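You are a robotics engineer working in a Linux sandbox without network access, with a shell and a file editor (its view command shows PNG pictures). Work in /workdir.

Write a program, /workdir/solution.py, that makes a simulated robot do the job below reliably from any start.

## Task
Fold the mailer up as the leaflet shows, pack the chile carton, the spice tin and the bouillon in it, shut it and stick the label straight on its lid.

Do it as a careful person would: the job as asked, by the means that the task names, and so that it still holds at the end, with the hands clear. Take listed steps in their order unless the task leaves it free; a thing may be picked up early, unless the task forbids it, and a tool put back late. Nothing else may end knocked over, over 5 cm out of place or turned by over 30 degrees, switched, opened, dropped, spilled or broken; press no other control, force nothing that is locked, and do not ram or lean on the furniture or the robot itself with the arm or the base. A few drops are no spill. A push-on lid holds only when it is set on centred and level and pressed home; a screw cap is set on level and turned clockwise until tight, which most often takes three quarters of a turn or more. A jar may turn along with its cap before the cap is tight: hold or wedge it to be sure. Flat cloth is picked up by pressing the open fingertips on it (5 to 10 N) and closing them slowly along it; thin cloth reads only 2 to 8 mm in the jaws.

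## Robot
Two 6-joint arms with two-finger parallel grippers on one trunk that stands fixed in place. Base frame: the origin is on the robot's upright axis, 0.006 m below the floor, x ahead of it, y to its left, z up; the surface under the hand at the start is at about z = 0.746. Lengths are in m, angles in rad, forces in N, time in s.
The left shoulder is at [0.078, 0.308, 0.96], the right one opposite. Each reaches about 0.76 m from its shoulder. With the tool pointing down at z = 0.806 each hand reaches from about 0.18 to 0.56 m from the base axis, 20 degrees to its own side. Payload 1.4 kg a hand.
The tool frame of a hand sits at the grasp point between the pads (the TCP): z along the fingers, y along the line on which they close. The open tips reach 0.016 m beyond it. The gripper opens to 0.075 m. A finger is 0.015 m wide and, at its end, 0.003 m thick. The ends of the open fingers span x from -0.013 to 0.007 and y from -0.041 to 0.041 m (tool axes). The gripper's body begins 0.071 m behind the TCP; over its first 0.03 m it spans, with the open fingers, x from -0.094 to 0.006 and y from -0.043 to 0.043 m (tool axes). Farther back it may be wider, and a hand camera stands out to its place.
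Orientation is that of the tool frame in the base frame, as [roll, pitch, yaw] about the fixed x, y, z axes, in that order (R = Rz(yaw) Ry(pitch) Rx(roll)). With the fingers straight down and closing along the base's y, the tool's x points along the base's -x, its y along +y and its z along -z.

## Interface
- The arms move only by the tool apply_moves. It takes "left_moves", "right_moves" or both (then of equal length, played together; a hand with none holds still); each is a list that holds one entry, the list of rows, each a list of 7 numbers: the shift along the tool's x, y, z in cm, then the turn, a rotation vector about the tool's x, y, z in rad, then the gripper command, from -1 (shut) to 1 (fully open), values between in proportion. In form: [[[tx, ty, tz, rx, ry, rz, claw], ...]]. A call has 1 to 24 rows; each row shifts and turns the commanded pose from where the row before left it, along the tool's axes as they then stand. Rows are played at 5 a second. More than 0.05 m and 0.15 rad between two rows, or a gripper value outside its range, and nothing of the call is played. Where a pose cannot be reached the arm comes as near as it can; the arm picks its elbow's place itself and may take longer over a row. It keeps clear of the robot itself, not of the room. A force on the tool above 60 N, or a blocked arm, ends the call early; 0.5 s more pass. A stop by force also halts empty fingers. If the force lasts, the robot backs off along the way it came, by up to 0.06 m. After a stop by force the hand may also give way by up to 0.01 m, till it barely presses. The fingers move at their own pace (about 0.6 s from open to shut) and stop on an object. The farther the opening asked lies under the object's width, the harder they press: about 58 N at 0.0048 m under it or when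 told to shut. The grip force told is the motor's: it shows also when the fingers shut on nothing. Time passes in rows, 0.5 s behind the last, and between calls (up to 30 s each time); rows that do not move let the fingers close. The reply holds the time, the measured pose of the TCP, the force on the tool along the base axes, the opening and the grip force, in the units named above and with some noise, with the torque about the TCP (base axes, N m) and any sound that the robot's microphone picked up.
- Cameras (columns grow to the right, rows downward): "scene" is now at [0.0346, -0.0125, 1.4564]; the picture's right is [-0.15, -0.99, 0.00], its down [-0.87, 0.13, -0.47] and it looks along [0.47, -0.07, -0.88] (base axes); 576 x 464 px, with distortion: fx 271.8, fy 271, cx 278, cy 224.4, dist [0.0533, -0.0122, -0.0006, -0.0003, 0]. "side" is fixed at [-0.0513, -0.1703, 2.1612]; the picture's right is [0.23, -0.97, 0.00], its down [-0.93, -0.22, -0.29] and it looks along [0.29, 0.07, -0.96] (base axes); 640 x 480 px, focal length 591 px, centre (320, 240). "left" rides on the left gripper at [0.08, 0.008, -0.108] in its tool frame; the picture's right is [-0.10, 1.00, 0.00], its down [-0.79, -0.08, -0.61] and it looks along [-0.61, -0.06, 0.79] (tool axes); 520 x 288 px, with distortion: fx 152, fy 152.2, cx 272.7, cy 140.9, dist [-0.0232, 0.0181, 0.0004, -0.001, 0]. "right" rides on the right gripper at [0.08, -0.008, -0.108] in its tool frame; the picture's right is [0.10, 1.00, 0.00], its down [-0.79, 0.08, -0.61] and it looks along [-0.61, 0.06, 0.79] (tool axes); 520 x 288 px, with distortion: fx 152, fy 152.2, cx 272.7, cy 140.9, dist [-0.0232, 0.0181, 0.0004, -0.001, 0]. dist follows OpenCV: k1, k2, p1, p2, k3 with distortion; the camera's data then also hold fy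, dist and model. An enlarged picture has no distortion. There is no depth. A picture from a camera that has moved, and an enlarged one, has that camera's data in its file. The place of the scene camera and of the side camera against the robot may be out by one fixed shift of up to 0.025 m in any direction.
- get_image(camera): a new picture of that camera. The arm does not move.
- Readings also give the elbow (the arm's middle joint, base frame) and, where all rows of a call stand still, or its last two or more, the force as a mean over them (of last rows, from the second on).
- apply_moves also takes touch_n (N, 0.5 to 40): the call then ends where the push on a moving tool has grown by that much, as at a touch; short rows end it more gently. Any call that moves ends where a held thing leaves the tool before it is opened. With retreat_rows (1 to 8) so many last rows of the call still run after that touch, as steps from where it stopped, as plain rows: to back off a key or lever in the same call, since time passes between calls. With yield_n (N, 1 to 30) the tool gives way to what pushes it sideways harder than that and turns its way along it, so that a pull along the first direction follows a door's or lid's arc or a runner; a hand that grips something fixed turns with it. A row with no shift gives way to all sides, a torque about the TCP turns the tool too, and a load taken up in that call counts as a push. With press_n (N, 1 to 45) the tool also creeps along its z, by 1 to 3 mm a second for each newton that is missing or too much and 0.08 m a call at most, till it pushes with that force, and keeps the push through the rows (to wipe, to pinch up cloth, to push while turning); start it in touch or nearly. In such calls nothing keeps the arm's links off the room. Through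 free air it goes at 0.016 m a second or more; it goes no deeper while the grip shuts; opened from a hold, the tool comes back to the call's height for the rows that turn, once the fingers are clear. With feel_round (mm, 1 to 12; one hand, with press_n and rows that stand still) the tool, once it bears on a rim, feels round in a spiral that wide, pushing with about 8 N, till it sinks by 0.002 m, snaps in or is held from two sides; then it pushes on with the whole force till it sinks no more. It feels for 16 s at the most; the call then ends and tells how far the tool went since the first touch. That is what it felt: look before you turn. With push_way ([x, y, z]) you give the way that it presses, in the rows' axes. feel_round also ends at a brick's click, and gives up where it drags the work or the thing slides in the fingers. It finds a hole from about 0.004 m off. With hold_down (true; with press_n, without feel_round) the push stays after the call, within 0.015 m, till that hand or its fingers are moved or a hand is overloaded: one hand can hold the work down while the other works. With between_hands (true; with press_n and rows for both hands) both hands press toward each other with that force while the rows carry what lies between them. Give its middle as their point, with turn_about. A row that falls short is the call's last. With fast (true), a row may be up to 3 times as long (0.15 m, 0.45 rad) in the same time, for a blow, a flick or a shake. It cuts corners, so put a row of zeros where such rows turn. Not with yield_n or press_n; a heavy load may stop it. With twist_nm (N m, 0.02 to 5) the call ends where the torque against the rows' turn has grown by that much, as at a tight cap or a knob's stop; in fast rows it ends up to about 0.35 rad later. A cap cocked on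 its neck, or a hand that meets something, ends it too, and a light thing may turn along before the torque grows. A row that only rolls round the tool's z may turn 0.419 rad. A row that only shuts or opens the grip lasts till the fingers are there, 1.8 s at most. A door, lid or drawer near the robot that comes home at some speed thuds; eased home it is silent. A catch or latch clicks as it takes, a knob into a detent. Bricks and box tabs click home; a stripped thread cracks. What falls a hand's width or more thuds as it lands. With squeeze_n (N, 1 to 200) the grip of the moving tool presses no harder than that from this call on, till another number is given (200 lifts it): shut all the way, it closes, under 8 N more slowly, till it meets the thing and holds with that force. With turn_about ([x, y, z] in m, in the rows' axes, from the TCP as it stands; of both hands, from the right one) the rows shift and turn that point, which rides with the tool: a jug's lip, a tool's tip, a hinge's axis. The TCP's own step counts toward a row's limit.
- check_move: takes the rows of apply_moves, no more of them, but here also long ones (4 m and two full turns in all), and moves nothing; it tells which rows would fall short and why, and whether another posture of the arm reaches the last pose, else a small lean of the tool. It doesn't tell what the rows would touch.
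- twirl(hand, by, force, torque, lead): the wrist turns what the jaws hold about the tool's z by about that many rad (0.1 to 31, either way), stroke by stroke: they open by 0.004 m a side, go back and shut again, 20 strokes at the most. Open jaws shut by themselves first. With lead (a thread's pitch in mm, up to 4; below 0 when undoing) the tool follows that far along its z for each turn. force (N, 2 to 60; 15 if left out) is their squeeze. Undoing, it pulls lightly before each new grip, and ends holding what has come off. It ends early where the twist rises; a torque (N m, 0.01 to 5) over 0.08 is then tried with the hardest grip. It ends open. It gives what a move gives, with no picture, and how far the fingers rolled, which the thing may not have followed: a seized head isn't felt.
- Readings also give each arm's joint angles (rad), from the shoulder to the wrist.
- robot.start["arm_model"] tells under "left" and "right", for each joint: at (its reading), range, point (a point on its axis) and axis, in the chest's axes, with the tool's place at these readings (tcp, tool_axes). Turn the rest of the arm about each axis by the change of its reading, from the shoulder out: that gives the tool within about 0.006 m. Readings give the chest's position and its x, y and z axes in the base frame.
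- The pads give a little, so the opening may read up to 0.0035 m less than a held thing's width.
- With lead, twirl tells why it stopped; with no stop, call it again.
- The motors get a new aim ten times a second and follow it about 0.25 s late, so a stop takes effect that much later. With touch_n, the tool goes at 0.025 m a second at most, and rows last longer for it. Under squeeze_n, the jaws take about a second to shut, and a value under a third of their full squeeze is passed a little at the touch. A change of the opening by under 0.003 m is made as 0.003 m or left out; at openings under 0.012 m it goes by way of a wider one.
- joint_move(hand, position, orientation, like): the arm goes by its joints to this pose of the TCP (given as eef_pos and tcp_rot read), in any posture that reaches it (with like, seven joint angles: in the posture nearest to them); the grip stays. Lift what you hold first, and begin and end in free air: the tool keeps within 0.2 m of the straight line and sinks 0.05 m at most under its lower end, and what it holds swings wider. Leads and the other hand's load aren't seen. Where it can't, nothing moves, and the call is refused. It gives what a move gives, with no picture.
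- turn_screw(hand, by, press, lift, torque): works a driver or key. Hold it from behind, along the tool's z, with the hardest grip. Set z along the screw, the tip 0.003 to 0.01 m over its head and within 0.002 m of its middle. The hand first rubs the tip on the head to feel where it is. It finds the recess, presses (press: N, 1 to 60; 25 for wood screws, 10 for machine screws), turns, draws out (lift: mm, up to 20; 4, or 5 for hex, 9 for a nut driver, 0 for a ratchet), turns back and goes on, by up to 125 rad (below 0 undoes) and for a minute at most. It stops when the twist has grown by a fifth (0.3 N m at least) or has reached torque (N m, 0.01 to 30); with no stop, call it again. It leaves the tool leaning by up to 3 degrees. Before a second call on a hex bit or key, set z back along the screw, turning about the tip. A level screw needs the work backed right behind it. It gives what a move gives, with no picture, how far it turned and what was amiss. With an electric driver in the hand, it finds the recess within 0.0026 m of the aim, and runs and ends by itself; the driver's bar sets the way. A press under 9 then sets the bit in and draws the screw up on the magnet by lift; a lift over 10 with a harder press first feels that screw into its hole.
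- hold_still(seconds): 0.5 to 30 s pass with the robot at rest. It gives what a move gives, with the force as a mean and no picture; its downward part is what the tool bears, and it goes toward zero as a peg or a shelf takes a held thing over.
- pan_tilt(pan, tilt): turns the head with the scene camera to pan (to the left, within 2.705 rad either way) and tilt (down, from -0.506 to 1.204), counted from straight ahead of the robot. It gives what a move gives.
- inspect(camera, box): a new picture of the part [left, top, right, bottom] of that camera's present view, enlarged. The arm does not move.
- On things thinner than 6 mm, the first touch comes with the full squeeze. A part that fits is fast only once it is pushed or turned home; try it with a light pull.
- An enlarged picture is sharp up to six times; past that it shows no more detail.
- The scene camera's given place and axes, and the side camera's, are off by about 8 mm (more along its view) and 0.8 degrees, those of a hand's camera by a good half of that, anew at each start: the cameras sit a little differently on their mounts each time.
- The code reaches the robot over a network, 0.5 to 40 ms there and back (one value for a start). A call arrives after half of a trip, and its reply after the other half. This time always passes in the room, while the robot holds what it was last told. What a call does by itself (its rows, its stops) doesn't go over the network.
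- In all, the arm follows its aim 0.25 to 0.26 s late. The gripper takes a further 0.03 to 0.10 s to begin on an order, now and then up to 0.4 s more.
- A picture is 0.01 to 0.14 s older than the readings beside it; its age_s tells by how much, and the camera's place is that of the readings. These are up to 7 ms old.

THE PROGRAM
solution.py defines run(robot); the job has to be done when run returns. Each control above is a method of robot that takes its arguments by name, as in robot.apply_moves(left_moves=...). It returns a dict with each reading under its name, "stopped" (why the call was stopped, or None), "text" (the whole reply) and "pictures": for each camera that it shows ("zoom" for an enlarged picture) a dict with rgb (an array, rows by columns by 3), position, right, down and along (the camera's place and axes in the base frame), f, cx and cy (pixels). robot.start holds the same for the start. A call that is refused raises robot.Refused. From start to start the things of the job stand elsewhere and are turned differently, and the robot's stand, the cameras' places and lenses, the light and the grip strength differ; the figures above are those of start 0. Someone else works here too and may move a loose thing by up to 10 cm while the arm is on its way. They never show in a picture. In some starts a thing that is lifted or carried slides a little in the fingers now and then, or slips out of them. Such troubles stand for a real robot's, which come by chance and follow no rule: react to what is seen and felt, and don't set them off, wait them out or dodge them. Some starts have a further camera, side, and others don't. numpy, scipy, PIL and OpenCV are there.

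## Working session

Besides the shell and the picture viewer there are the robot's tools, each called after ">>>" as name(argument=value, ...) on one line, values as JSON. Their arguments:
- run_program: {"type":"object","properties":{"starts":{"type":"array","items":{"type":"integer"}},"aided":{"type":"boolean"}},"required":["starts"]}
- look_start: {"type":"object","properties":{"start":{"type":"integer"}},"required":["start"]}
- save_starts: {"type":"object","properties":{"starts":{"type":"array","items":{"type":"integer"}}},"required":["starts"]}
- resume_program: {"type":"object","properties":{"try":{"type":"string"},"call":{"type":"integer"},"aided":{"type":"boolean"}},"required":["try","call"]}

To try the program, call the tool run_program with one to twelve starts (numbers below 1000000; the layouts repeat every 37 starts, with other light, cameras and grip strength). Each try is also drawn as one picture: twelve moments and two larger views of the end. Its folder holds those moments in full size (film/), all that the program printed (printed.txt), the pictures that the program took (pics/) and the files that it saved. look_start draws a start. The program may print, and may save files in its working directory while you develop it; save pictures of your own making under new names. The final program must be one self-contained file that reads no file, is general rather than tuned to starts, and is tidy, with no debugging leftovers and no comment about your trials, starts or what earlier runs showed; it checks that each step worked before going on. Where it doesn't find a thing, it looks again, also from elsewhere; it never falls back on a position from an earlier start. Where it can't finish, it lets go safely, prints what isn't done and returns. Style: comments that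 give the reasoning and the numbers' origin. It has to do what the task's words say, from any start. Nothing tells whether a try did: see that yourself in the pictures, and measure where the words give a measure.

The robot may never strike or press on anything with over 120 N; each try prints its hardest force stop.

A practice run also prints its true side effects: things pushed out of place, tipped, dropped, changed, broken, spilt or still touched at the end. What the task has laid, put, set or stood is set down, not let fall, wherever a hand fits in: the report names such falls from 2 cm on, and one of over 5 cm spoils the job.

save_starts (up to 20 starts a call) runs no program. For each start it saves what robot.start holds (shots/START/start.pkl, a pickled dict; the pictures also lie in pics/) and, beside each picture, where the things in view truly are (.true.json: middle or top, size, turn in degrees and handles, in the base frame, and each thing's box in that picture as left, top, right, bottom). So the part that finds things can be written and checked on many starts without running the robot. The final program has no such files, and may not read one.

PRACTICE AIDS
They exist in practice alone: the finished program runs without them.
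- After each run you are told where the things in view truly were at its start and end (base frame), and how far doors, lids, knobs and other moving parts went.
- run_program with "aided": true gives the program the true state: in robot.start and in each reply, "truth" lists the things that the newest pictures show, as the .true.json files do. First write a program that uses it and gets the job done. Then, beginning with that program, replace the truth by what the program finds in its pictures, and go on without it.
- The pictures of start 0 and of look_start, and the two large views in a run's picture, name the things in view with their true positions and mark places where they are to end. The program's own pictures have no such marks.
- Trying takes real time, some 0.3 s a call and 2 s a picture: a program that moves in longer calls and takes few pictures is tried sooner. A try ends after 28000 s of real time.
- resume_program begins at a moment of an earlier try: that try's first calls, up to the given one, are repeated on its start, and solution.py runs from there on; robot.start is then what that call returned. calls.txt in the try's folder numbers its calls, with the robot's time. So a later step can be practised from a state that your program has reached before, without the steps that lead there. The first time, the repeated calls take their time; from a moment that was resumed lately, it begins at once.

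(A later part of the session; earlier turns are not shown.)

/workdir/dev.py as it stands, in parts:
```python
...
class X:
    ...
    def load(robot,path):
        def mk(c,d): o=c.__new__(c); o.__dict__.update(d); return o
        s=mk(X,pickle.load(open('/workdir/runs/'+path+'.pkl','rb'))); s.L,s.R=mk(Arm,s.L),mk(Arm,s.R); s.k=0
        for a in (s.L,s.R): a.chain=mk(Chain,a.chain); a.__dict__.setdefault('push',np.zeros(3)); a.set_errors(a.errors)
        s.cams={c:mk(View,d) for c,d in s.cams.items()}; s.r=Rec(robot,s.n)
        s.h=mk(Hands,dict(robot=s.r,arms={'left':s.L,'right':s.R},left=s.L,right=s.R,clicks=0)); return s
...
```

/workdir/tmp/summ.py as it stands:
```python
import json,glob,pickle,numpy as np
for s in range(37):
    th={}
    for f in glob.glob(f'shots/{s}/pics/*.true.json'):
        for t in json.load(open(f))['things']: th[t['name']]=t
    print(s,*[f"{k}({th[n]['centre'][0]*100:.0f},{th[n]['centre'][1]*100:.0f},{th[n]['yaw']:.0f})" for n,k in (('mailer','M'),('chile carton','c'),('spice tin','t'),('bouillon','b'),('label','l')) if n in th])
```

```bash
cd /workdir && cat src/55_pack.py src/60_lid.py src/65_label.py
```

```text
# ------------------------------------------------------------------- packing

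# Each pack's size (m), and where it is to lie (mm along the mailer's x): side by side, a fingertip apart, and
# 10 mm clear of where the lid's wings come down.
PACKS = {"chile carton": ((0.095, 0.052, 0.018), -53), "spice tin": ((0.075, 0.048, 0.017), 2),
         "bouillon": ((0.07, 0.046, 0.016), 56)}


def pack_grip(name, back):
    """The hand's pose in a pack's frame. It leans back, or the fingers' slanting edge would meet the open lid."""
    return frame(turn(EY, back * DEG) @ pointing(-EZ, EX), (0, 0, 5.5 * MM - PACKS[name][0][2] / 2))


def pack_pick(job, arm, name, flip):
    def make(back):
        at = job.room.things[name].pose @ frame(turn(EZ, flip)) @ pack_grip(name, back)
        return [Step(shifted(at, 0.05 * EZ), opening=0.075), Step(at, rows=4), Step(shifted(at, 0.1 * EZ))]

    return Manoeuvre(arm, make, {name: 40}, back=(29, 26, 46))


def pack_place(job, arm, name, back):
    (_, width, height), x = PACKS[name]

    def make(lean):
        def at(x, z, lean):
            """The fingers are thick at the height of the rim: beside a wall they lean away from it."""
            tilt = -np.sign(x) * lean * DEG
            middle = (x * MM, 4 * MM, z * MM + (CARD + height + width * abs(tilt)) / 2)
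            return job.mailer.pose @ frame(turn(EY, tilt) @ turn(EZ, -np.pi / 2), middle) @ pack_grip(name, back)

        aside = 9 * (abs(x) < 20)
        return [Step(at(0.5 * x + aside, 90, lean)), Step(at(0.9 * x + aside, 24, lean)), Step(at(x + aside, 3, lean), rows=3),
                Step(at(x, -1, lean), rows=3), Step(at(x, -1, lean), opening=width + 0.005, rows=3),
                Step(at(0.9 * x, 24, lean), rows=3), Step(at(0.5 * x, 90, lean))]

    return Manoeuvre(arm, make, dict.fromkeys(PACKS, 60), lean=(0, 0, 16))


def pack(job, name):
    job.look()
    pick = min((pack_pick(job, arm, name, flip) for arm in (job.left, job.right) for flip in (0, np.pi)), key=job.plan)
    arm, steps = pick.arm, pick.steps()
    job.reach(arm, steps[0])
    job.move(arm, steps[1:2], "at")
    job.hands.grip({arm: 0}, rows=7, squeeze_n=9)
    job.move(arm, steps[2:], "up")
    del job.room.things[name]
    place = pack_place(job, arm, name, pick.settings["back"])
    job.plan(place)
    steps = place.steps()
    job.reach(arm, steps[0])
    job.move(arm, steps[1:4], "in")
    job.move(arm, steps[4:5], "open")
    job.move(arm, steps[5:], "out")
    job.park(arm)


# ------------------------------------------------------------------- the lid

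def grip_front_for(job, work):
    """Plan a manoeuvre, and hold the packed box by its front wall with the other hand."""
    arm = job.other(work.arm)

    def make(x, lean):
        above, on = (on_front_wall(job.mailer, arm, x, lean, radius) for radius in (85, 36))
        return [Step(above, opening=0.03), Step(on), Step(on, -15 * EZ, 0.003)]

    grip = Manoeuvre(arm, make, {"front wall": 50}, x=(25, 0, 55), lean=(20, 0, 38))
    job.plan(work)
    job.plan(grip, beside=work.steps())
    steps = grip.steps()
    job.reach(arm, steps[0])
    job.move(arm, steps[1:2], rest=0)
    job.hands.grip({arm: 0}, rows=6, squeeze_n=35)
    job.move(arm, [Step(arm.pose, steps[2].push, rows=3)], "hold")


def release(job, arm):
    job.move(arm, [Step(arm.goal, NO_PUSH, rows=3), Step(arm.goal, opening=0.03, rows=4), Step(shifted(arm.goal, 0.06 * EZ))], rest=0)
    job.park(arm)


def wing_push(job, arm):
    """Push a wing round low down, where the lid gives least."""
    mailer, name = job.mailer, arm.side + " lid wing"

    def make(out, back, spin, last_out, last_back, last_spin):
        def behind(angle, load=0.0, off=0):
            folds = {name: angle, "lid": mailer.angles["lid"] + 15 * load * np.cos(angle * DEG)}
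            wing = mailer.folded(folds)[name]
            at = carry(wing, np.array([arm.sign * 132, 188, -6]) * MM) / MM
            share = np.clip(angle / 160, 0, 1)
            rot = leaning(arm, *np.dot((1 - share, share), [(out, back, spin), (last_out, last_back, last_spin)]))
            return Step(mailer.hand(at, rot, (0, 0, off)), mailer.way(3 * load * wing[:3, 2]), 0, folds=folds | {name: max(angle, now)})

        now = mailer.angles[name]
        return ([behind(now - 25, off=45), behind(now - 25)] + [behind(angle, 1) for angle in np.linspace(now + 15, 165, 7)]
                + [behind(125, 0.4), behind(80), behind(75, off=45)])

    leans = {"out": (55, 20, 85), "back": (0, -25, 45), "spin": (0, -90, 130)}
    return Manoeuvre(arm, make, {name: 12}, **leans, **{"last_" + key: value for key, value in leans.items()})


def fold_wing(job, push):
    job.look()
    job.plan(push)
    steps = push.steps()
    job.reach(push.arm, steps[0])
    for step in steps[1:-3]:
        job.move(push.arm, [step], "wing", rest=0)
    job.wait(8)
    job.move(push.arm, steps[-3:], "off")
    job.look({push.arm.side + " lid wing": 92})


def flap_turn(job, arm):
    """Take the tuck flap between the fingers and turn it: a push would fold the lid instead."""
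    mailer = job.mailer

    def make(x, lean, give):
        def at(angle, off=0, load=0):
            folds = {"tuck flap": angle, "lid": mailer.angles["lid"] - give * load}
            rot = turn(EZ, -arm.sign * lean * DEG) @ pointing(-EY, arm.sign * EX)
            pose = mailer.pose @ mailer.folded(folds)["tuck flap"] @ frame(rot, np.array([arm.sign * x, 291, 0]) * MM)
            return Step(pose @ frame(pos=-off * MM * EZ), mailer.way((2.2 + give / 13) * load * EY), folds=folds)

        now = mailer.angles["tuck flap"]
        steps = [at(now, 55), at(now)] + [at(angle, load=1) for angle in np.linspace(now + 30, 115, 4)] + [at(64), at(64), at(64, 55)]
        steps[0].opening, steps[2].opening, steps[-2].opening, steps[-2].rows = 0.06, 0, 0.04, 4
        return steps

    return Manoeuvre(arm, make, {"tuck flap": 70}, x=(55, 0, 62), lean=(70, 30, 90), give=(10, 0, 20))


def fold_flap(job, turning):
    arm = turning.arm
    job.look()
    job.plan(turning)
    steps = turning.steps()
    job.reach(arm, steps[0])
    job.move(arm, steps[1:2], "at")
    job.hands.grip({arm: 0}, rows=6, squeeze_n=30)
    for step in steps[2:-3]:
        job.move(arm, [step], "flap")
    job.wait(5)
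    job.move(arm, steps[-3:], "off")
    job.look({"tuck flap": 63})


def in_turn(job, tasks, hold):
    """Do some tasks, each a function and its manoeuvre, with one hand while the other holds the mailer."""
    job.look()
    before, arm = dict(job.mailer.angles), tasks[0][1].arm
    steps = []
    for _, manoeuvre in tasks:
        job.plan(manoeuvre)
        steps += manoeuvre.steps()
        job.mailer.angles |= steps[-1].folds
    job.mailer.angles |= before
    hold(job, Manoeuvre(arm, lambda: steps))
    for task, manoeuvre in tasks:
        task(job, manoeuvre)
    job.park(arm)


def fold_lid_flaps(job):
    turning = min((flap_turn(job, arm) for arm in (job.right, job.left)), key=job.plan)
    for arm in (turning.arm, job.other(turning.arm)):
        in_turn(job, [(fold_flap, turning)] * (arm is turning.arm) + [(fold_wing, wing_push(job, arm))], grip_front_for)
        release(job, job.other(arm))


def flap_guide(job, arm):
    """Bring the lid down with a fingertip on the tuck flap, bending that on the way so that it passes behind the front wall."""
    mailer = job.mailer

    def make(x, out, back, spin, last_out, last_back, last_spin):
        def on(lid, flap, lid_moment=0.31, off=0):
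            folds = {"lid": lid, "tuck flap": flap}
            panel = mailer.folded(folds)["tuck flap"]
            at = carry(panel, np.array([arm.sign * x, 259 + 38, -3 - off]) * MM) / MM
            # The push that balances both creases; the flap's takes 0.0095 N m a degree.
            square = 0.0095 * (flap - rest) / 0.038 * (off == 0)
            along = (lid_moment - square * (0.038 + polar(0.1295, flap)[0])) / polar(0.1295, flap)[1]
            share = np.clip(lid / 55, 0, 1)
            rot = leaning(arm, *np.dot((1 - share, share), [(out, back, spin), (last_out, last_back, last_spin)]))
            return Step(mailer.hand(at, rot), mailer.way(panel[:3, :3] @ (0, along, square)), 0, 2, folds)

        now, rest = mailer.angles["lid"], mailer.angles["tuck flap"]
        return [on(now, rest, 0, 25), on(now, rest, 0), on(15, rest + 4, 0.15), on(30, rest + 10), on(42, rest + 13), on(52, rest + 15),
                on(56, 90, 0.15), on(60, 102, 0.07), on(67, 104, 0.07), on(73, 104, 0.07), on(73, 104, 0, 25)]

    leans = {"out": (25, 0, 65), "back": (20, 0, 45), "spin": (80, -30, 130)}
    return Manoeuvre(arm, make, {"tuck flap": 12, "front wall": 12}, x=(0, -40, 40), **leans,
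                     **{"last_" + key: value for key, value in leans.items()})


def lid_hold(job, arm, x):
    """Press on the half-shut lid close by its crease, where that steadies the box but hardly moves the lid."""
    mailer = job.mailer

    def make(x, out, back, spin):
        def on(lid, force=0, off=0):
            at = carry(mailer.folded({"lid": lid})["lid"], np.array([x, 129.5 + 20, -3 - off]) * MM) / MM
            return Step(mailer.hand(at, leaning(arm, out, back, spin)), mailer.way((0, *polar(-force, lid + 5))), 0, 2, {"lid": lid})

        return [on(52, off=25), on(52), on(56, 8), on(60, 12), on(67, 12), on(73, 12), on(76, 18), on(80, off=25)]

    return Manoeuvre(arm, make, {"lid": 12, "back wall": 12}, x=(x, x - 50, x + 50), out=(30, 0, 60), back=(0, -20, 25), spin=(60, -60, 130))


# ----------------------------------------------------------------- the label

# The label is 70 x 100 mm. Its front 24 mm stick out over the feeder's peeling edge, glue side down.
FEEDER_SIZE = (0.12, 0.118, 0.075)
FEEDER_AT = frame(pos=(0, 0.033, -0.0375))      # in the label's frame


def label_grip(slant, camera):
    """The hand's pose against the middle of the label's front edge. It comes from the front, or slanting from a side."""
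    return frame(turn(EZ, slant * DEG) @ pointing(EY, camera * EX), np.array([slant / 6, 13 - abs(slant) / 18, 0]) * MM)


def label_pick(job, arm, label, camera):
    """Near the robot the hand cannot come level: then the lower finger bends the overhang up to meet the other."""
    def make(slant, bend):
        def at(share, opening, clear=0):
            run, rise = polar(36, share * bend)
            edge = frame(turn(EX, -bend * DEG), np.array([0, -14 - run - clear, rise + clear / 4]) * MM)
            return Step(label @ edge @ frame(pos=opening / 2 * EZ) @ label_grip(slant, camera), None, opening, 3)

        return [at(0, 0.056, 30), at(-0.1, 0.056, 2), at(0.5, 0.045), at(0.9, 0.025), at(1, 0), Step(shifted(at(1, 0).pose, 0.11 * EZ), rows=12)]

    return Manoeuvre(arm, make, {"label feeder": 0}, slant=(0, *sorted((-25 * camera, 80 * camera))), bend=(20, 10, 70))


LABEL_PLACE = (10, 2)       # its middle on the lid (mm), from the leaflet's view from above
LID_TOP = 65


def label_lay(job, arm, grip):
    """Set the hanging label's far edge on the lid, and swing the rest down about that."""
    def make(low):
        def at(pitch, chord, up=0):
            run, rise = polar(86, chord)
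            tip = np.array([LABEL_PLACE[0], LABEL_PLACE[1] + 50 - run, LID_TOP + rise + up]) * MM
            return job.lid @ frame(turn(EX, -pitch * DEG), tip) @ frame(pos=-0.013 * EY) @ grip

        last = at(low, 7)
        opened = last @ inverse(grip) @ frame(pos=0.008 * EZ) @ grip
        return [Step(at(62, 70, 25)), Step(at(62, 70), rows=4), Step(at((62 + low) / 2, 50), rows=3), Step(at(low, 28), rows=3),
                Step(last, rows=4), Step(opened, opening=0.018, rows=3), Step(shifted(opened, job.mailer.way((0, -0.045, 0.01))), rows=5)]

    return Manoeuvre(arm, make, {"lid": 10}, low=(32, 28, 62))


def lid_dab(job, arm, places, force):
    """Press on the shut lid at some places (mm along the mailer's y) with both fingertips."""
    def make(back):
        def at(y, z):
            return job.lid @ frame(leaning(arm, 0, back), np.array([LABEL_PLACE[0], y, LID_TOP + z]) * MM)

        return [Step(at(places[0], 40), opening=0.036)] + [step for y in places for step in (
            Step(at(y, 9), NO_PUSH, rows=2), Step(at(y, 0), rows=2), Step(at(y, 0), -force * EZ, rows=3),
            Step(at(y, 0), rows=3), Step(at(y, 9), NO_PUSH, rows=3))]

    return Manoeuvre(arm, make, {"lid": 30}, back=(3, 0, 20))


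def label_pin(job, arm):
    def make(x, out, back, spin):
        above, on = (job.lid @ frame(leaning(arm, out, back, spin), np.array([LABEL_PLACE[0] + arm.sign * x, LABEL_PLACE[1] + 36, LID_TOP + z]) * MM)
                     for z in (25, 1))
        return [Step(above, opening=0), Step(on, rows=4), Step(on, -9 * EZ, rows=3)]

    return Manoeuvre(arm, make, {"lid": 30}, x=(10, 0, 25), out=(40, 10, 65), back=(0, -20, 20), spin=(40, -60, 130))
```

```bash
cd /workdir && ls -t exp | head -20; for f in g1 g2 g6; do echo "#### $f"; cat exp/$f.py; done; cat old/src/22_find.py; cat tmp/hdr.py tmp/box.py tmp/lay.py; cat last
```

```text
g6.py
g5.py
g4.py
g3.py
g2.py
g1.py
f9.py
f8.py
f7.py
f6.py
f1.py
f5.py
f4.py
f3.py
f2.py
e11.py
e10.py
e9.py
e7.py
e8.py
#### g1
def run(robot):
    x=X.load(robot,'045_start31/flaps'); j=DevJob.of(x); j.verbose=True; A=j.mailer.angles; m=j.mailer; a,b=j.right,j.left
    g=flap_guide(j,a); j.plan(g); st=g.steps()
    h=lid_hold(j,b,a.sign*g.settings['x']); j.plan(h,beside=[Step(s.pose) for s in st[5:]]); hs=h.steps()
    j.reach(a,st[0]); j.hands.settle(a)
    for s in st[1:6]: j.move(a,[s],'A')
    x.snap('scene',at=(0,0,60),w=160)
    j.reach(b,hs[0]); j.move(b,hs[1:2],'B')
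    for s,t in zip(st[6:],hs[2:]):
        j.hands.move({a:[s],b:[t]}); x.show('AB',[a,b])
        if s is st[7] or s is st[9]: x.snap('right')
    x.snap('scene',at=(0,0,60),w=160); x.save('tucked')
    rot=leaning(a,20,10,60)
    j.move(a,[Step(m.hand((0,-85,125),rot)),Step(m.hand((0,-45,115),rot))],'over')
    j.move(a,[Step(m.hand((0,-48,66),rot),-4*EZ,rows=6)],'shut')
    j.move(a,[Step(m.hand((0,-48,66),rot),-12*EZ,rows=3)],'press',rest=5)
    j.move(b,hs[-1:],'boff'); j.wait(10)
    j.move(a,[Step(m.hand((0,-48,66),rot),NO_PUSH,rows=3),Step(m.hand((0,-48,130),rot),rows=5)],'off'); j.park(a,b); j.wait(5); x.show('end',[]); x.snap('scene',at=(0,0,60),w=160); x.save('shut')
    done()
#### g2
def run(robot):
    x=X.load(robot,'046_start31/tucked'); j=DevJob.of(x); j.verbose=True; A=j.mailer.angles; m=j.mailer; a,b=j.right,j.left
    j.park(a); x.show('parked',[])
    j.move(b,[Step(b.goal,NO_PUSH,rows=3),Step(shifted(b.goal,.05*EZ),rows=3)],'boff'); j.wait(10); x.show('free',[])
    rot=leaning(b,20,0,40)
    j.move(b,[Step(m.hand((0,-42,125),rot))],'over')
    j.move(b,[Step(m.hand((0,-48,85),rot),-4*EZ,rows=6)],'shut')
    j.move(b,[Step(m.hand((0,-50,66),rot),-4*EZ,rows=6)],'shut')
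    j.move(b,[Step(m.hand((0,-50,65),rot),-10*EZ,rows=3)],'press',rest=5); print(x.ang('lid'),x.ang('tuck flap'),x.ang('back wall'),x.ang('front wall'))
    j.wait(10)
    j.move(b,[Step(m.hand((0,-50,66),rot),NO_PUSH,rows=3),Step(m.hand((0,-50,130),rot),rows=5)],'off'); print(x.ang('lid'),x.ang('tuck flap'),x.ang('back wall'),x.ang('front wall'))
    j.park(b); j.wait(25); x.show('end',[]); x.snap('scene',at=(0,0,60),w=160); print(x.ang('lid'),x.ang('tuck flap'),x.ang('back wall'),x.ang('front wall')); x.save('shut')
    for t in x.r.last['truth']:
        if 'mailer ' not in t['name'] or t['name'][7:] not in PANELS: print(t)
    lab=np.array([0.389,-0.405,0.811]); x.snap('scene',at=carry(inverse(x.M),lab)/MM,w=110)
    for t in x.r.last['truth']:
        if 'label' in t['name']: print(t)
    done()
#### g6
def lab(x):
    for t in x.r.last['truth']:
        if t['name']=='label': print('   ',np.round(carry(inverse(TM(x.r.last)),t['centre'])*1000),t['yaw'],t['tilt'],t['foot_top_z'],set(t)-{'name','centre','size','yaw','tilt','foot_top_z'})
def run(robot):
    x=X.load(robot,'047_start31/shut'); j=DevJob.of(x); j.verbose=True; A=j.mailer.angles; m=j.mailer; a,b=j.right,j.left
    j.lid=m.pose@m.folded()['lid']@inverse(m.folded({'back wall':90,'lid':90})['lid'])
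    d=lid_dab(j,b,(30,0,-30),14); j.plan(d); ds=d.steps(); j.reach(b,ds[0]); j.move(b,ds[1:],'dabs'); j.park(b); j.look()
    T=x.M0@inverse(x.T0)@on_table(.389,-.405,-94*DEG,.8115)
    k=label_pick(j,a,T,1); j.plan(k); st=k.steps(); j.reach(a,st[0]); j.hands.settle(a); j.move(a,st[1:2],'at'); j.move(a,st[2:4],'bend')
    j.move(a,st[4:5],'shut',rest=5,squeeze_n=20); j.move(a,st[5:],'up'); lab(x); x.pick=k.settings; x.save('held')
    j.lid=m.pose@m.folded()['lid']@inverse(m.folded({'back wall':90,'lid':90})['lid'])
    p=label_lay(j,a,label_grip(x.pick['slant'],1)); j.plan(p); st=p.steps()
    j.reach(a,st[0]); j.hands.settle(a); lab(x); x.snap('scene',at=(0,0,90),w=130)
    for s in st[1:5]: j.move(a,[s],'lay'); lab(x)
    x.snap('right')
    q=label_pin(j,b); j.plan(q,beside=st[4:]); ps=q.steps(); j.reach(b,ps[0]); j.move(b,ps[1:],'pin'); lab(x)
    j.move(a,st[5:6],'open'); lab(x); x.snap('right'); j.move(a,st[6:],'away'); lab(x); x.snap('right'); j.park(a)
    j.move(b,[Step(b.goal,NO_PUSH,rows=3),ps[0]]); x.snap('scene',at=(0,0,60),w=130); x.save('laid')
    d=lid_dab(j,b,np.linspace(45,-41,7),10); j.plan(d); ds=d.steps(); j.reach(b,ds[0])
    for k in range(1,len(ds),5): j.move(b,ds[k:k+4],'dab',rest=0); j.move(b,ds[k+4:k+5],rest=0)
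    lab(x); j.park(b); x.snap('scene',at=(0,0,60),w=130); x.show('end',[]); lab(x); x.save('stuck')
    done()
# ---------------------------------------------------- finding things, roughly

def tealness(rgb):
    return (rgb[..., 1] - rgb[..., 0]) / (rgb[..., 1] + rgb[..., 0] + 8)


def on_table(x, y, yaw, z):
    return frame(turn(EZ, yaw), (x, y, z))


def best_place(view, marks, z, middle, spans, steps):
    """Try a thing at a grid of places (x, y, turn) on the table, then ever finer around the best.

    A mark is (points on the thing, a picture that is 1 where such points may lie). Gives the pose and its score, 0 to 1."""
    def scores(xs, ys, yaw):
        shifts = np.stack(np.meshgrid(xs, ys, z, indexing="ij"), -1).reshape(-1, 1, 3)
        shares = [view.sample(view.project(shifts + points @ turn(EZ, yaw).T), image).mean(1) for points, image in marks]
        return np.prod(shares, axis=0).reshape(len(xs), len(ys))

    for _ in range(3):
        grid = [at + np.arange(-span, span + step / 2, step) for at, span, step in zip(middle, spans, steps)]
        table = np.stack([scores(*grid[:2], yaw) for yaw in grid[2]], -1)
        middle = [values[i] for values, i in zip(grid, np.unravel_index(table.argmax(), table.shape))]
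        spans, steps = np.multiply(steps, 1.5), np.divide(steps, 4)
    return on_table(*middle, z), table.max()


def soft(mask):
    return cv2.GaussianBlur(mask.astype(np.float32), None, 1)


# The leaflet is an A3 board that leans back by 30 degrees, with two rows of five teal drawings.
LEAFLET_FACE = frame(turn(EX, 60 * DEG))
LEAFLET_SIZE = (0.42, 0.3, 0.006)


def find_leaflet(view, table):
    """The pose of the leaflet's foot, and how well it fits."""
    def on_face(us, vs):
        return carry(LEAFLET_FACE, np.array([(u, v, 0) for u in us for v in vs]) * MM)

    columns = np.arange(-160, 161, 80)
    drawings = on_face([*(columns - 14), *(columns + 14)], (55, 75, 182, 202))
    paper = on_face(range(-200, 201, 40), (14, 148, 255))
    teal, light = tealness(view.rgb), view.rgb[..., 0]
    marks = [(drawings, soft((teal > 0.06) & (view.rgb[..., 2] > view.rgb[..., 0]))),
             (paper, soft((teal < 0.05) & (light > 0.55 * np.percentile(light, 90))))]
    return best_place(view, marks, table, (0.7, -0.3, -90 * DEG), (0.3, 0.5, 45 * DEG), (0.015, 0.015, 5 * DEG))


import glob,os
os.chdir('/workdir')
exec(''.join(open(f).read() for f in sorted(glob.glob('src/[0-9]*.py'))+['dev.py','devgeo.py','devjob.py']))
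exec(open('/workdir/tmp/hdr.py').read()); exec(open('tmp/lay.py').read())
A={'front wall':87,'back wall':87}
for s in SIDES: A|={s+' front ear':90,s+' back ear':90,s+' outer wall':90,s+' wall top':80,s+' inner wall':100}
import json,glob
def layout(s):
    th={}
    for f in glob.glob(f'/workdir/shots/{s}/pics/*.true.json'):
        for t in json.load(open(f))['things']: th[t['name']]=t
    return th
#!/bin/bash
# print the newest run's output and montage its snaps into tmp/a.png
d=$(ls -d runs/* | tail -1); echo $d; grep -v '^ *$' $d/printed.txt | sed 's/  */ /g' | cut -c1-${W:-230}; rm -f tmp/a.png
ls $d/s[0-9]*.png >/dev/null 2>&1 && python3 tmp/mont.py tmp/a.png ${1:-3} $d/s[0-9]*.png; date
```

```bash
cd /workdir && python3 tmp/summ.py | cut -c1-170 | head -45; ls runs | tail -5; nproc; free -g | head -2; ls shots/31 shots/31/pics
```

```text
0 M(34,-6,-79) c(68,14,-46) t(43,32,124) b(21,-44,-178) l(46,-35,-117)
1 M(35,2,-116) c(59,37,-75) t(38,31,1) b(38,-32,-140) l(54,-41,-105)
2 M(30,4,-84) c(45,32,68) t(38,44,-30) b(22,-29,-83) l(35,-32,-75)
3 M(26,-16,-106) c(39,35,133) t(46,2,75) b(23,-52,-138) l(37,-45,-81)
4 M(45,-16,-106) c(52,20,-83) t(41,16,-115) b(31,-47,-2) l(44,-49,-89)
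5 M(24,-9,-95) c(23,24,-124) t(44,12,58) b(21,-38,74) l(46,-38,-76)
6 M(34,-3,-97) c(58,22,132) t(36,41,123) b(56,-26,-155) l(52,-38,-121)
7 M(36,-11,-80) c(31,29,145) t(39,20,-5) b(33,-42,-73) l(45,-48,-96)
8 M(34,5,-93) c(56,26,-10) t(43,36,-42) b(23,-30,14) l(49,-24,-65)
9 M(33,1,-109) c(36,33,-97) t(56,40,26) b(37,-31,11) l(47,-35,-92)
10 M(48,-0,151) c(34,25,-41) t(67,29,4) b(22,-36,109) l(38,-41,-105)
11 M(34,-5,-64) c(50,28,-67) t(27,28,-158) b(55,-43,-12) l(74,-38,-74)
12 M(44,19,134) c(33,50,-8) t(44,47,109) b(37,-16,-34) l(51,-27,-93)
13 M(40,-14,-71) c(37,18,69) t(56,20,-110) b(22,-50,-68) l(41,-50,-74)
14 M(27,-7,-66) c(35,18,-92) t(29,31,-123) b(22,-36,101) l(28,-51,-77)
15 M(47,-3,-25) c(48,40,-113) t(34,44,120) b(35,-27,-3) l(46,-41,-74)
16 M(37,10,-95) c(44,42,-131) t(62,31,166) b(43,-32,159) l(57,-25,-108)
17 M(48,-3,-47) c(71,32,-65) t(52,32,-147) b(46,-50,-79) l(36,-31,-115)
18 M(35,-2,-84) c(55,39,-94) t(45,27,-118) b(46,-36,106) l(55,-28,-57)
19 M(32,5,-109) c(70,24,44) t(46,34,-64) b(26,-25,8) l(45,-30,-80)
20 M(35,15,-115) c(58,41,165) t(33,44,135) b(50,-16,3) l(52,-30,-114)
21 M(47,-18,-35) c(59,25,72) t(36,8,-148) b(28,-53,30) l(37,-60,-93)
22 M(41,10,-90) c(48,43,-169) t(26,36,-70) b(32,-11,106) l(46,-33,-73)
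23 M(36,-2,-105) c(56,24,-11) t(42,33,-164) b(32,-38,-107) l(44,-40,-66)
24 M(39,-3,-95) c(57,18,-31) t(26,21,45) b(38,-41,141) l(48,-47,-101)
25 M(30,16,-76) c(51,42,38) t(31,48,11) b(41,-33,-95) l(55,-16,-40)
26 M(36,-2,-47) c(57,32,170) t(33,29,146) b(27,-21,60) l(24,-36,-98)
27 M(27,3,-79) c(38,29,-136) t(25,35,-120) b(31,-38,141) l(50,-35,-113)
28 M(31,-3,-51) c(32,37,85) t(23,26,162) b(24,-26,-97) l(42,-36,-48)
29 M(34,15,-108) c(55,37,168) t(21,48,72) b(28,-38,140) l(50,-29,-67)
30 M(34,-9,-83) c(47,16,95) t(48,33,149) b(25,-40,-151) l(43,-41,-102)
31 M(43,-1,-78) c(42,43,-58) t(37,31,-20) b(23,-37,-90) l(39,-40,-94)
32 M(24,-3,-110) c(63,13,-86) t(35,29,87) b(22,-40,-75) l(34,-43,-117)
33 M(26,11,-87) c(30,57,-107) t(22,40,-86) b(30,-21,1) l(45,-10,-102)
34 M(27,0,-124) c(26,40,169) t(36,30,112) b(28,-26,-102) l(42,-33,-126)
35 M(32,-8,-129) c(52,23,-115) t(32,19,25) b(53,-42,47) l(34,-52,-81)
36 M(36,6,-86) c(31,49,40) t(33,35,-178) b(34,-31,-44) l(48,-37,-69)
048_start2
049_start31
050_start31
051_start31
052_start31
2
               total        used        free      shared  buff/cache   available
Mem:               3           0           3           0           0           3
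shots/31:
pics
start.pkl

shots/31/pics:
000_left.json
000_left.png
000_left.true.json
000_right.json
000_right.png
000_right.true.json
000_scene.json
000_scene.png
000_scene.true.json
000_side.json
000_side.png
000_side.true.json
```

View /workdir/start0/pics/000_scene.png

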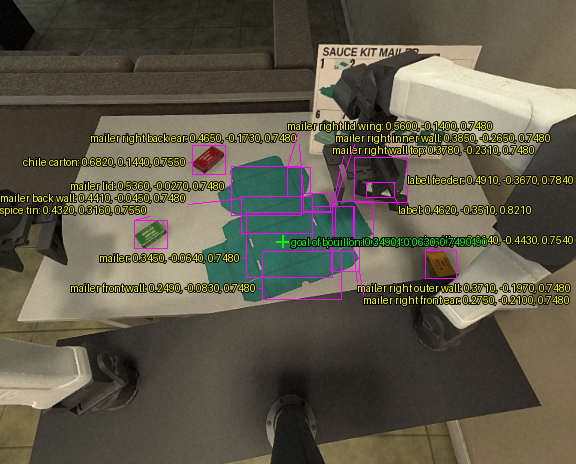

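```bash
cd /workdir && ls runs/047_start31/pics runs/048_start2/pics runs/052_start31/pics | head -60 | tr '\n' ' '; cat runs/047_start31/pics/*zoom.json | head -c 900; python3 - <<'E'
import pickle,numpy as np
for s in range(0,37,3):
    d=pickle.load(open(f'/workdir/shots/{s}/start.pkl','rb')); print(s,np.round(d['left_eef_pos'],2),np.round(d['left_tcp_rot'],1),np.round(d['right_eef_pos'],2),np.round(d['right_tcp_rot'],1),d['head pan, tilt'])
E
```

```text
runs/047_start31/pics: 397_zoom.json 397_zoom.png 411_zoom.json 411_zoom.png 412_zoom.json 412_zoom.png  runs/048_start2/pics: 000_left.json 000_left.png 000_right.json 000_right.png 000_scene.json 000_scene.png 000_side.json 000_side.png 001_zoom.json 001_zoom.png  runs/052_start31/pics: 413_zoom.json 413_zoom.png 430_zoom.json 430_zoom.png 435_right.json 435_right.png 440_right.json 440_right.png 442_right.json 442_right.png 445_zoom.json 445_zoom.png 462_zoom.json 462_zoom.png {"position": [0.0294, -0.0004, 1.4517], "right": [-0.0047, -1.0, 0.0], "down": [-0.9066, 0.0042, -0.422], "along": [0.4219, -0.0019, -0.9066], "f": 1346.7, "cx": 369.4, "cy": 322.4, "age_s": 0.032}{"position": [0.0296, -0.0004, 1.4517], "right": [-0.0047, -1.0, 0.0], "down": [-0.9067, 0.0042, -0.4218], "along": [0.4218, -0.002, -0.9067], "f": 1346.7, "cx": 369.4, "cy": 322.4, "age_s": 0.045}{"position": [0.0296, -0.0004, 1.4517], "right": [-0.0047, -1.0, 0.0], "down": [-0.9067, 0.0042, -0.4218], "along": [0.4218, -0.002, -0.9067], "f": 2267.7, "cx": -946.1, "cy": 419.7, "age_s": 0.035}0 [0.29 0.42 0.96] [ 3.1 -0.  -3.1] [ 0.33 -0.21  0.96] [ 3.1 -0.  -3.1] [-0.154, 1.077]
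3 [0.31 0.36 0.95] [ 3.1 -0.  -3.1] [ 0.27 -0.29  1.02] [ 3.1 -0.  -3.1] [-0.195, 1.129]
6 [0.33 0.52 0.95] [ 3.1  0.  -3.1] [ 0.32 -0.53  0.95] [-3.1  0.   3.1] [-0.031, 1.127]
9 [0.35 0.19 0.95] [3.1 0.  3.1] [ 0.26 -0.08  0.99] [-3.1  0.  -3.1] [-0.037, 1.098]
12 [0.38 0.3  0.94] [ 3.1 -0.   3.1] [0.27 0.01 0.95] [ 3.1 -0.  -3.1] [0.209, 1.063]
15 [0.29 0.16 0.99] [-3.1 -0.   3.1] [ 0.31 -0.11  0.99] [ 3.1 -0.  -3.1] [-0.012, 1.058]
18 [0.33 0.52 0.95] [ 3.1  0.  -3.1] [ 0.3  -0.14  1.01] [ 3.1 -0.  -3.1] [0.061, 1.07]
21 [0.31 0.37 0.96] [ 3.1 -0.  -3.1] [ 0.29 -0.27  1.  ] [ 3.1 -0.  -3.1] [-0.312, 1.056]
24 [0.32 0.1  0.95] [-3.1 -0.   3.1] [ 0.34 -0.2   0.95] [-3.1 -0.  -3.1] [-0.286, 1.122]
27 [0.31 0.11 0.95] [-3.1 -0.   3.1] [ 0.3  -0.13  0.97] [ 3.1 -0.  -3.1] [0.051, 1.131]
30 [0.27 0.03 0.97] [-3.1  0.   3.1] [ 0.34 -0.26  1.  ] [ 3.1 -0.  -3.1] [-0.169, 1.077]
33 [0.31 0.3  0.96] [3.1 0.  3.1] [0.27 0.   0.96] [ 3.1 -0.  -3.1] [0.436, 1.157]
36 [0.34 0.2  0.95] [3.1 0.  3.1] [ 0.25 -0.09  1.01] [-3.1  0.  -3.1] [0.122, 1.052]
```

```bash
cd /workdir && python3 tmp/mont.py tmp/a.png 2 runs/047_start31/pics/412_zoom.png runs/048_start2/pics/001_zoom.png runs/052_start31/pics/430_zoom.png runs/052_start31/pics/462_zoom.png; cat tmp/mont.py; python3 -c "
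from PIL import Image
for f in ['047_start31/pics/412_zoom.png','052_start31/pics/430_zoom.png','048_start2/pics/001_zoom.png']: print(Image.open('/workdir/runs/'+f).size)"
```

```text
import sys,os,numpy as np,cv2
from PIL import Image
out,cols=sys.argv[1],int(sys.argv[2]); w=int(os.environ.get('TW',400)); h=w*3//4
ims=[np.array(Image.open(f).convert('RGB')) for f in sys.argv[3:]]
W=np.zeros((h*((len(ims)+cols-1)//cols),w*min(cols,len(ims)),3),np.uint8)
for k,i in enumerate(ims):
    s=min(w/i.shape[1],h/i.shape[0]); i=cv2.resize(i,None,fx=s,fy=s,interpolation=cv2.INTER_AREA)[:h,:w]
    i=(255*(i/255.)**.75).astype(np.uint8); W[h*(k//cols):h*(k//cols)+i.shape[0],w*(k%cols):w*(k%cols)+i.shape[1]]=i
Image.fromarray(W).save(out)
(576, 461)
(576, 461)
(576, 461)
```

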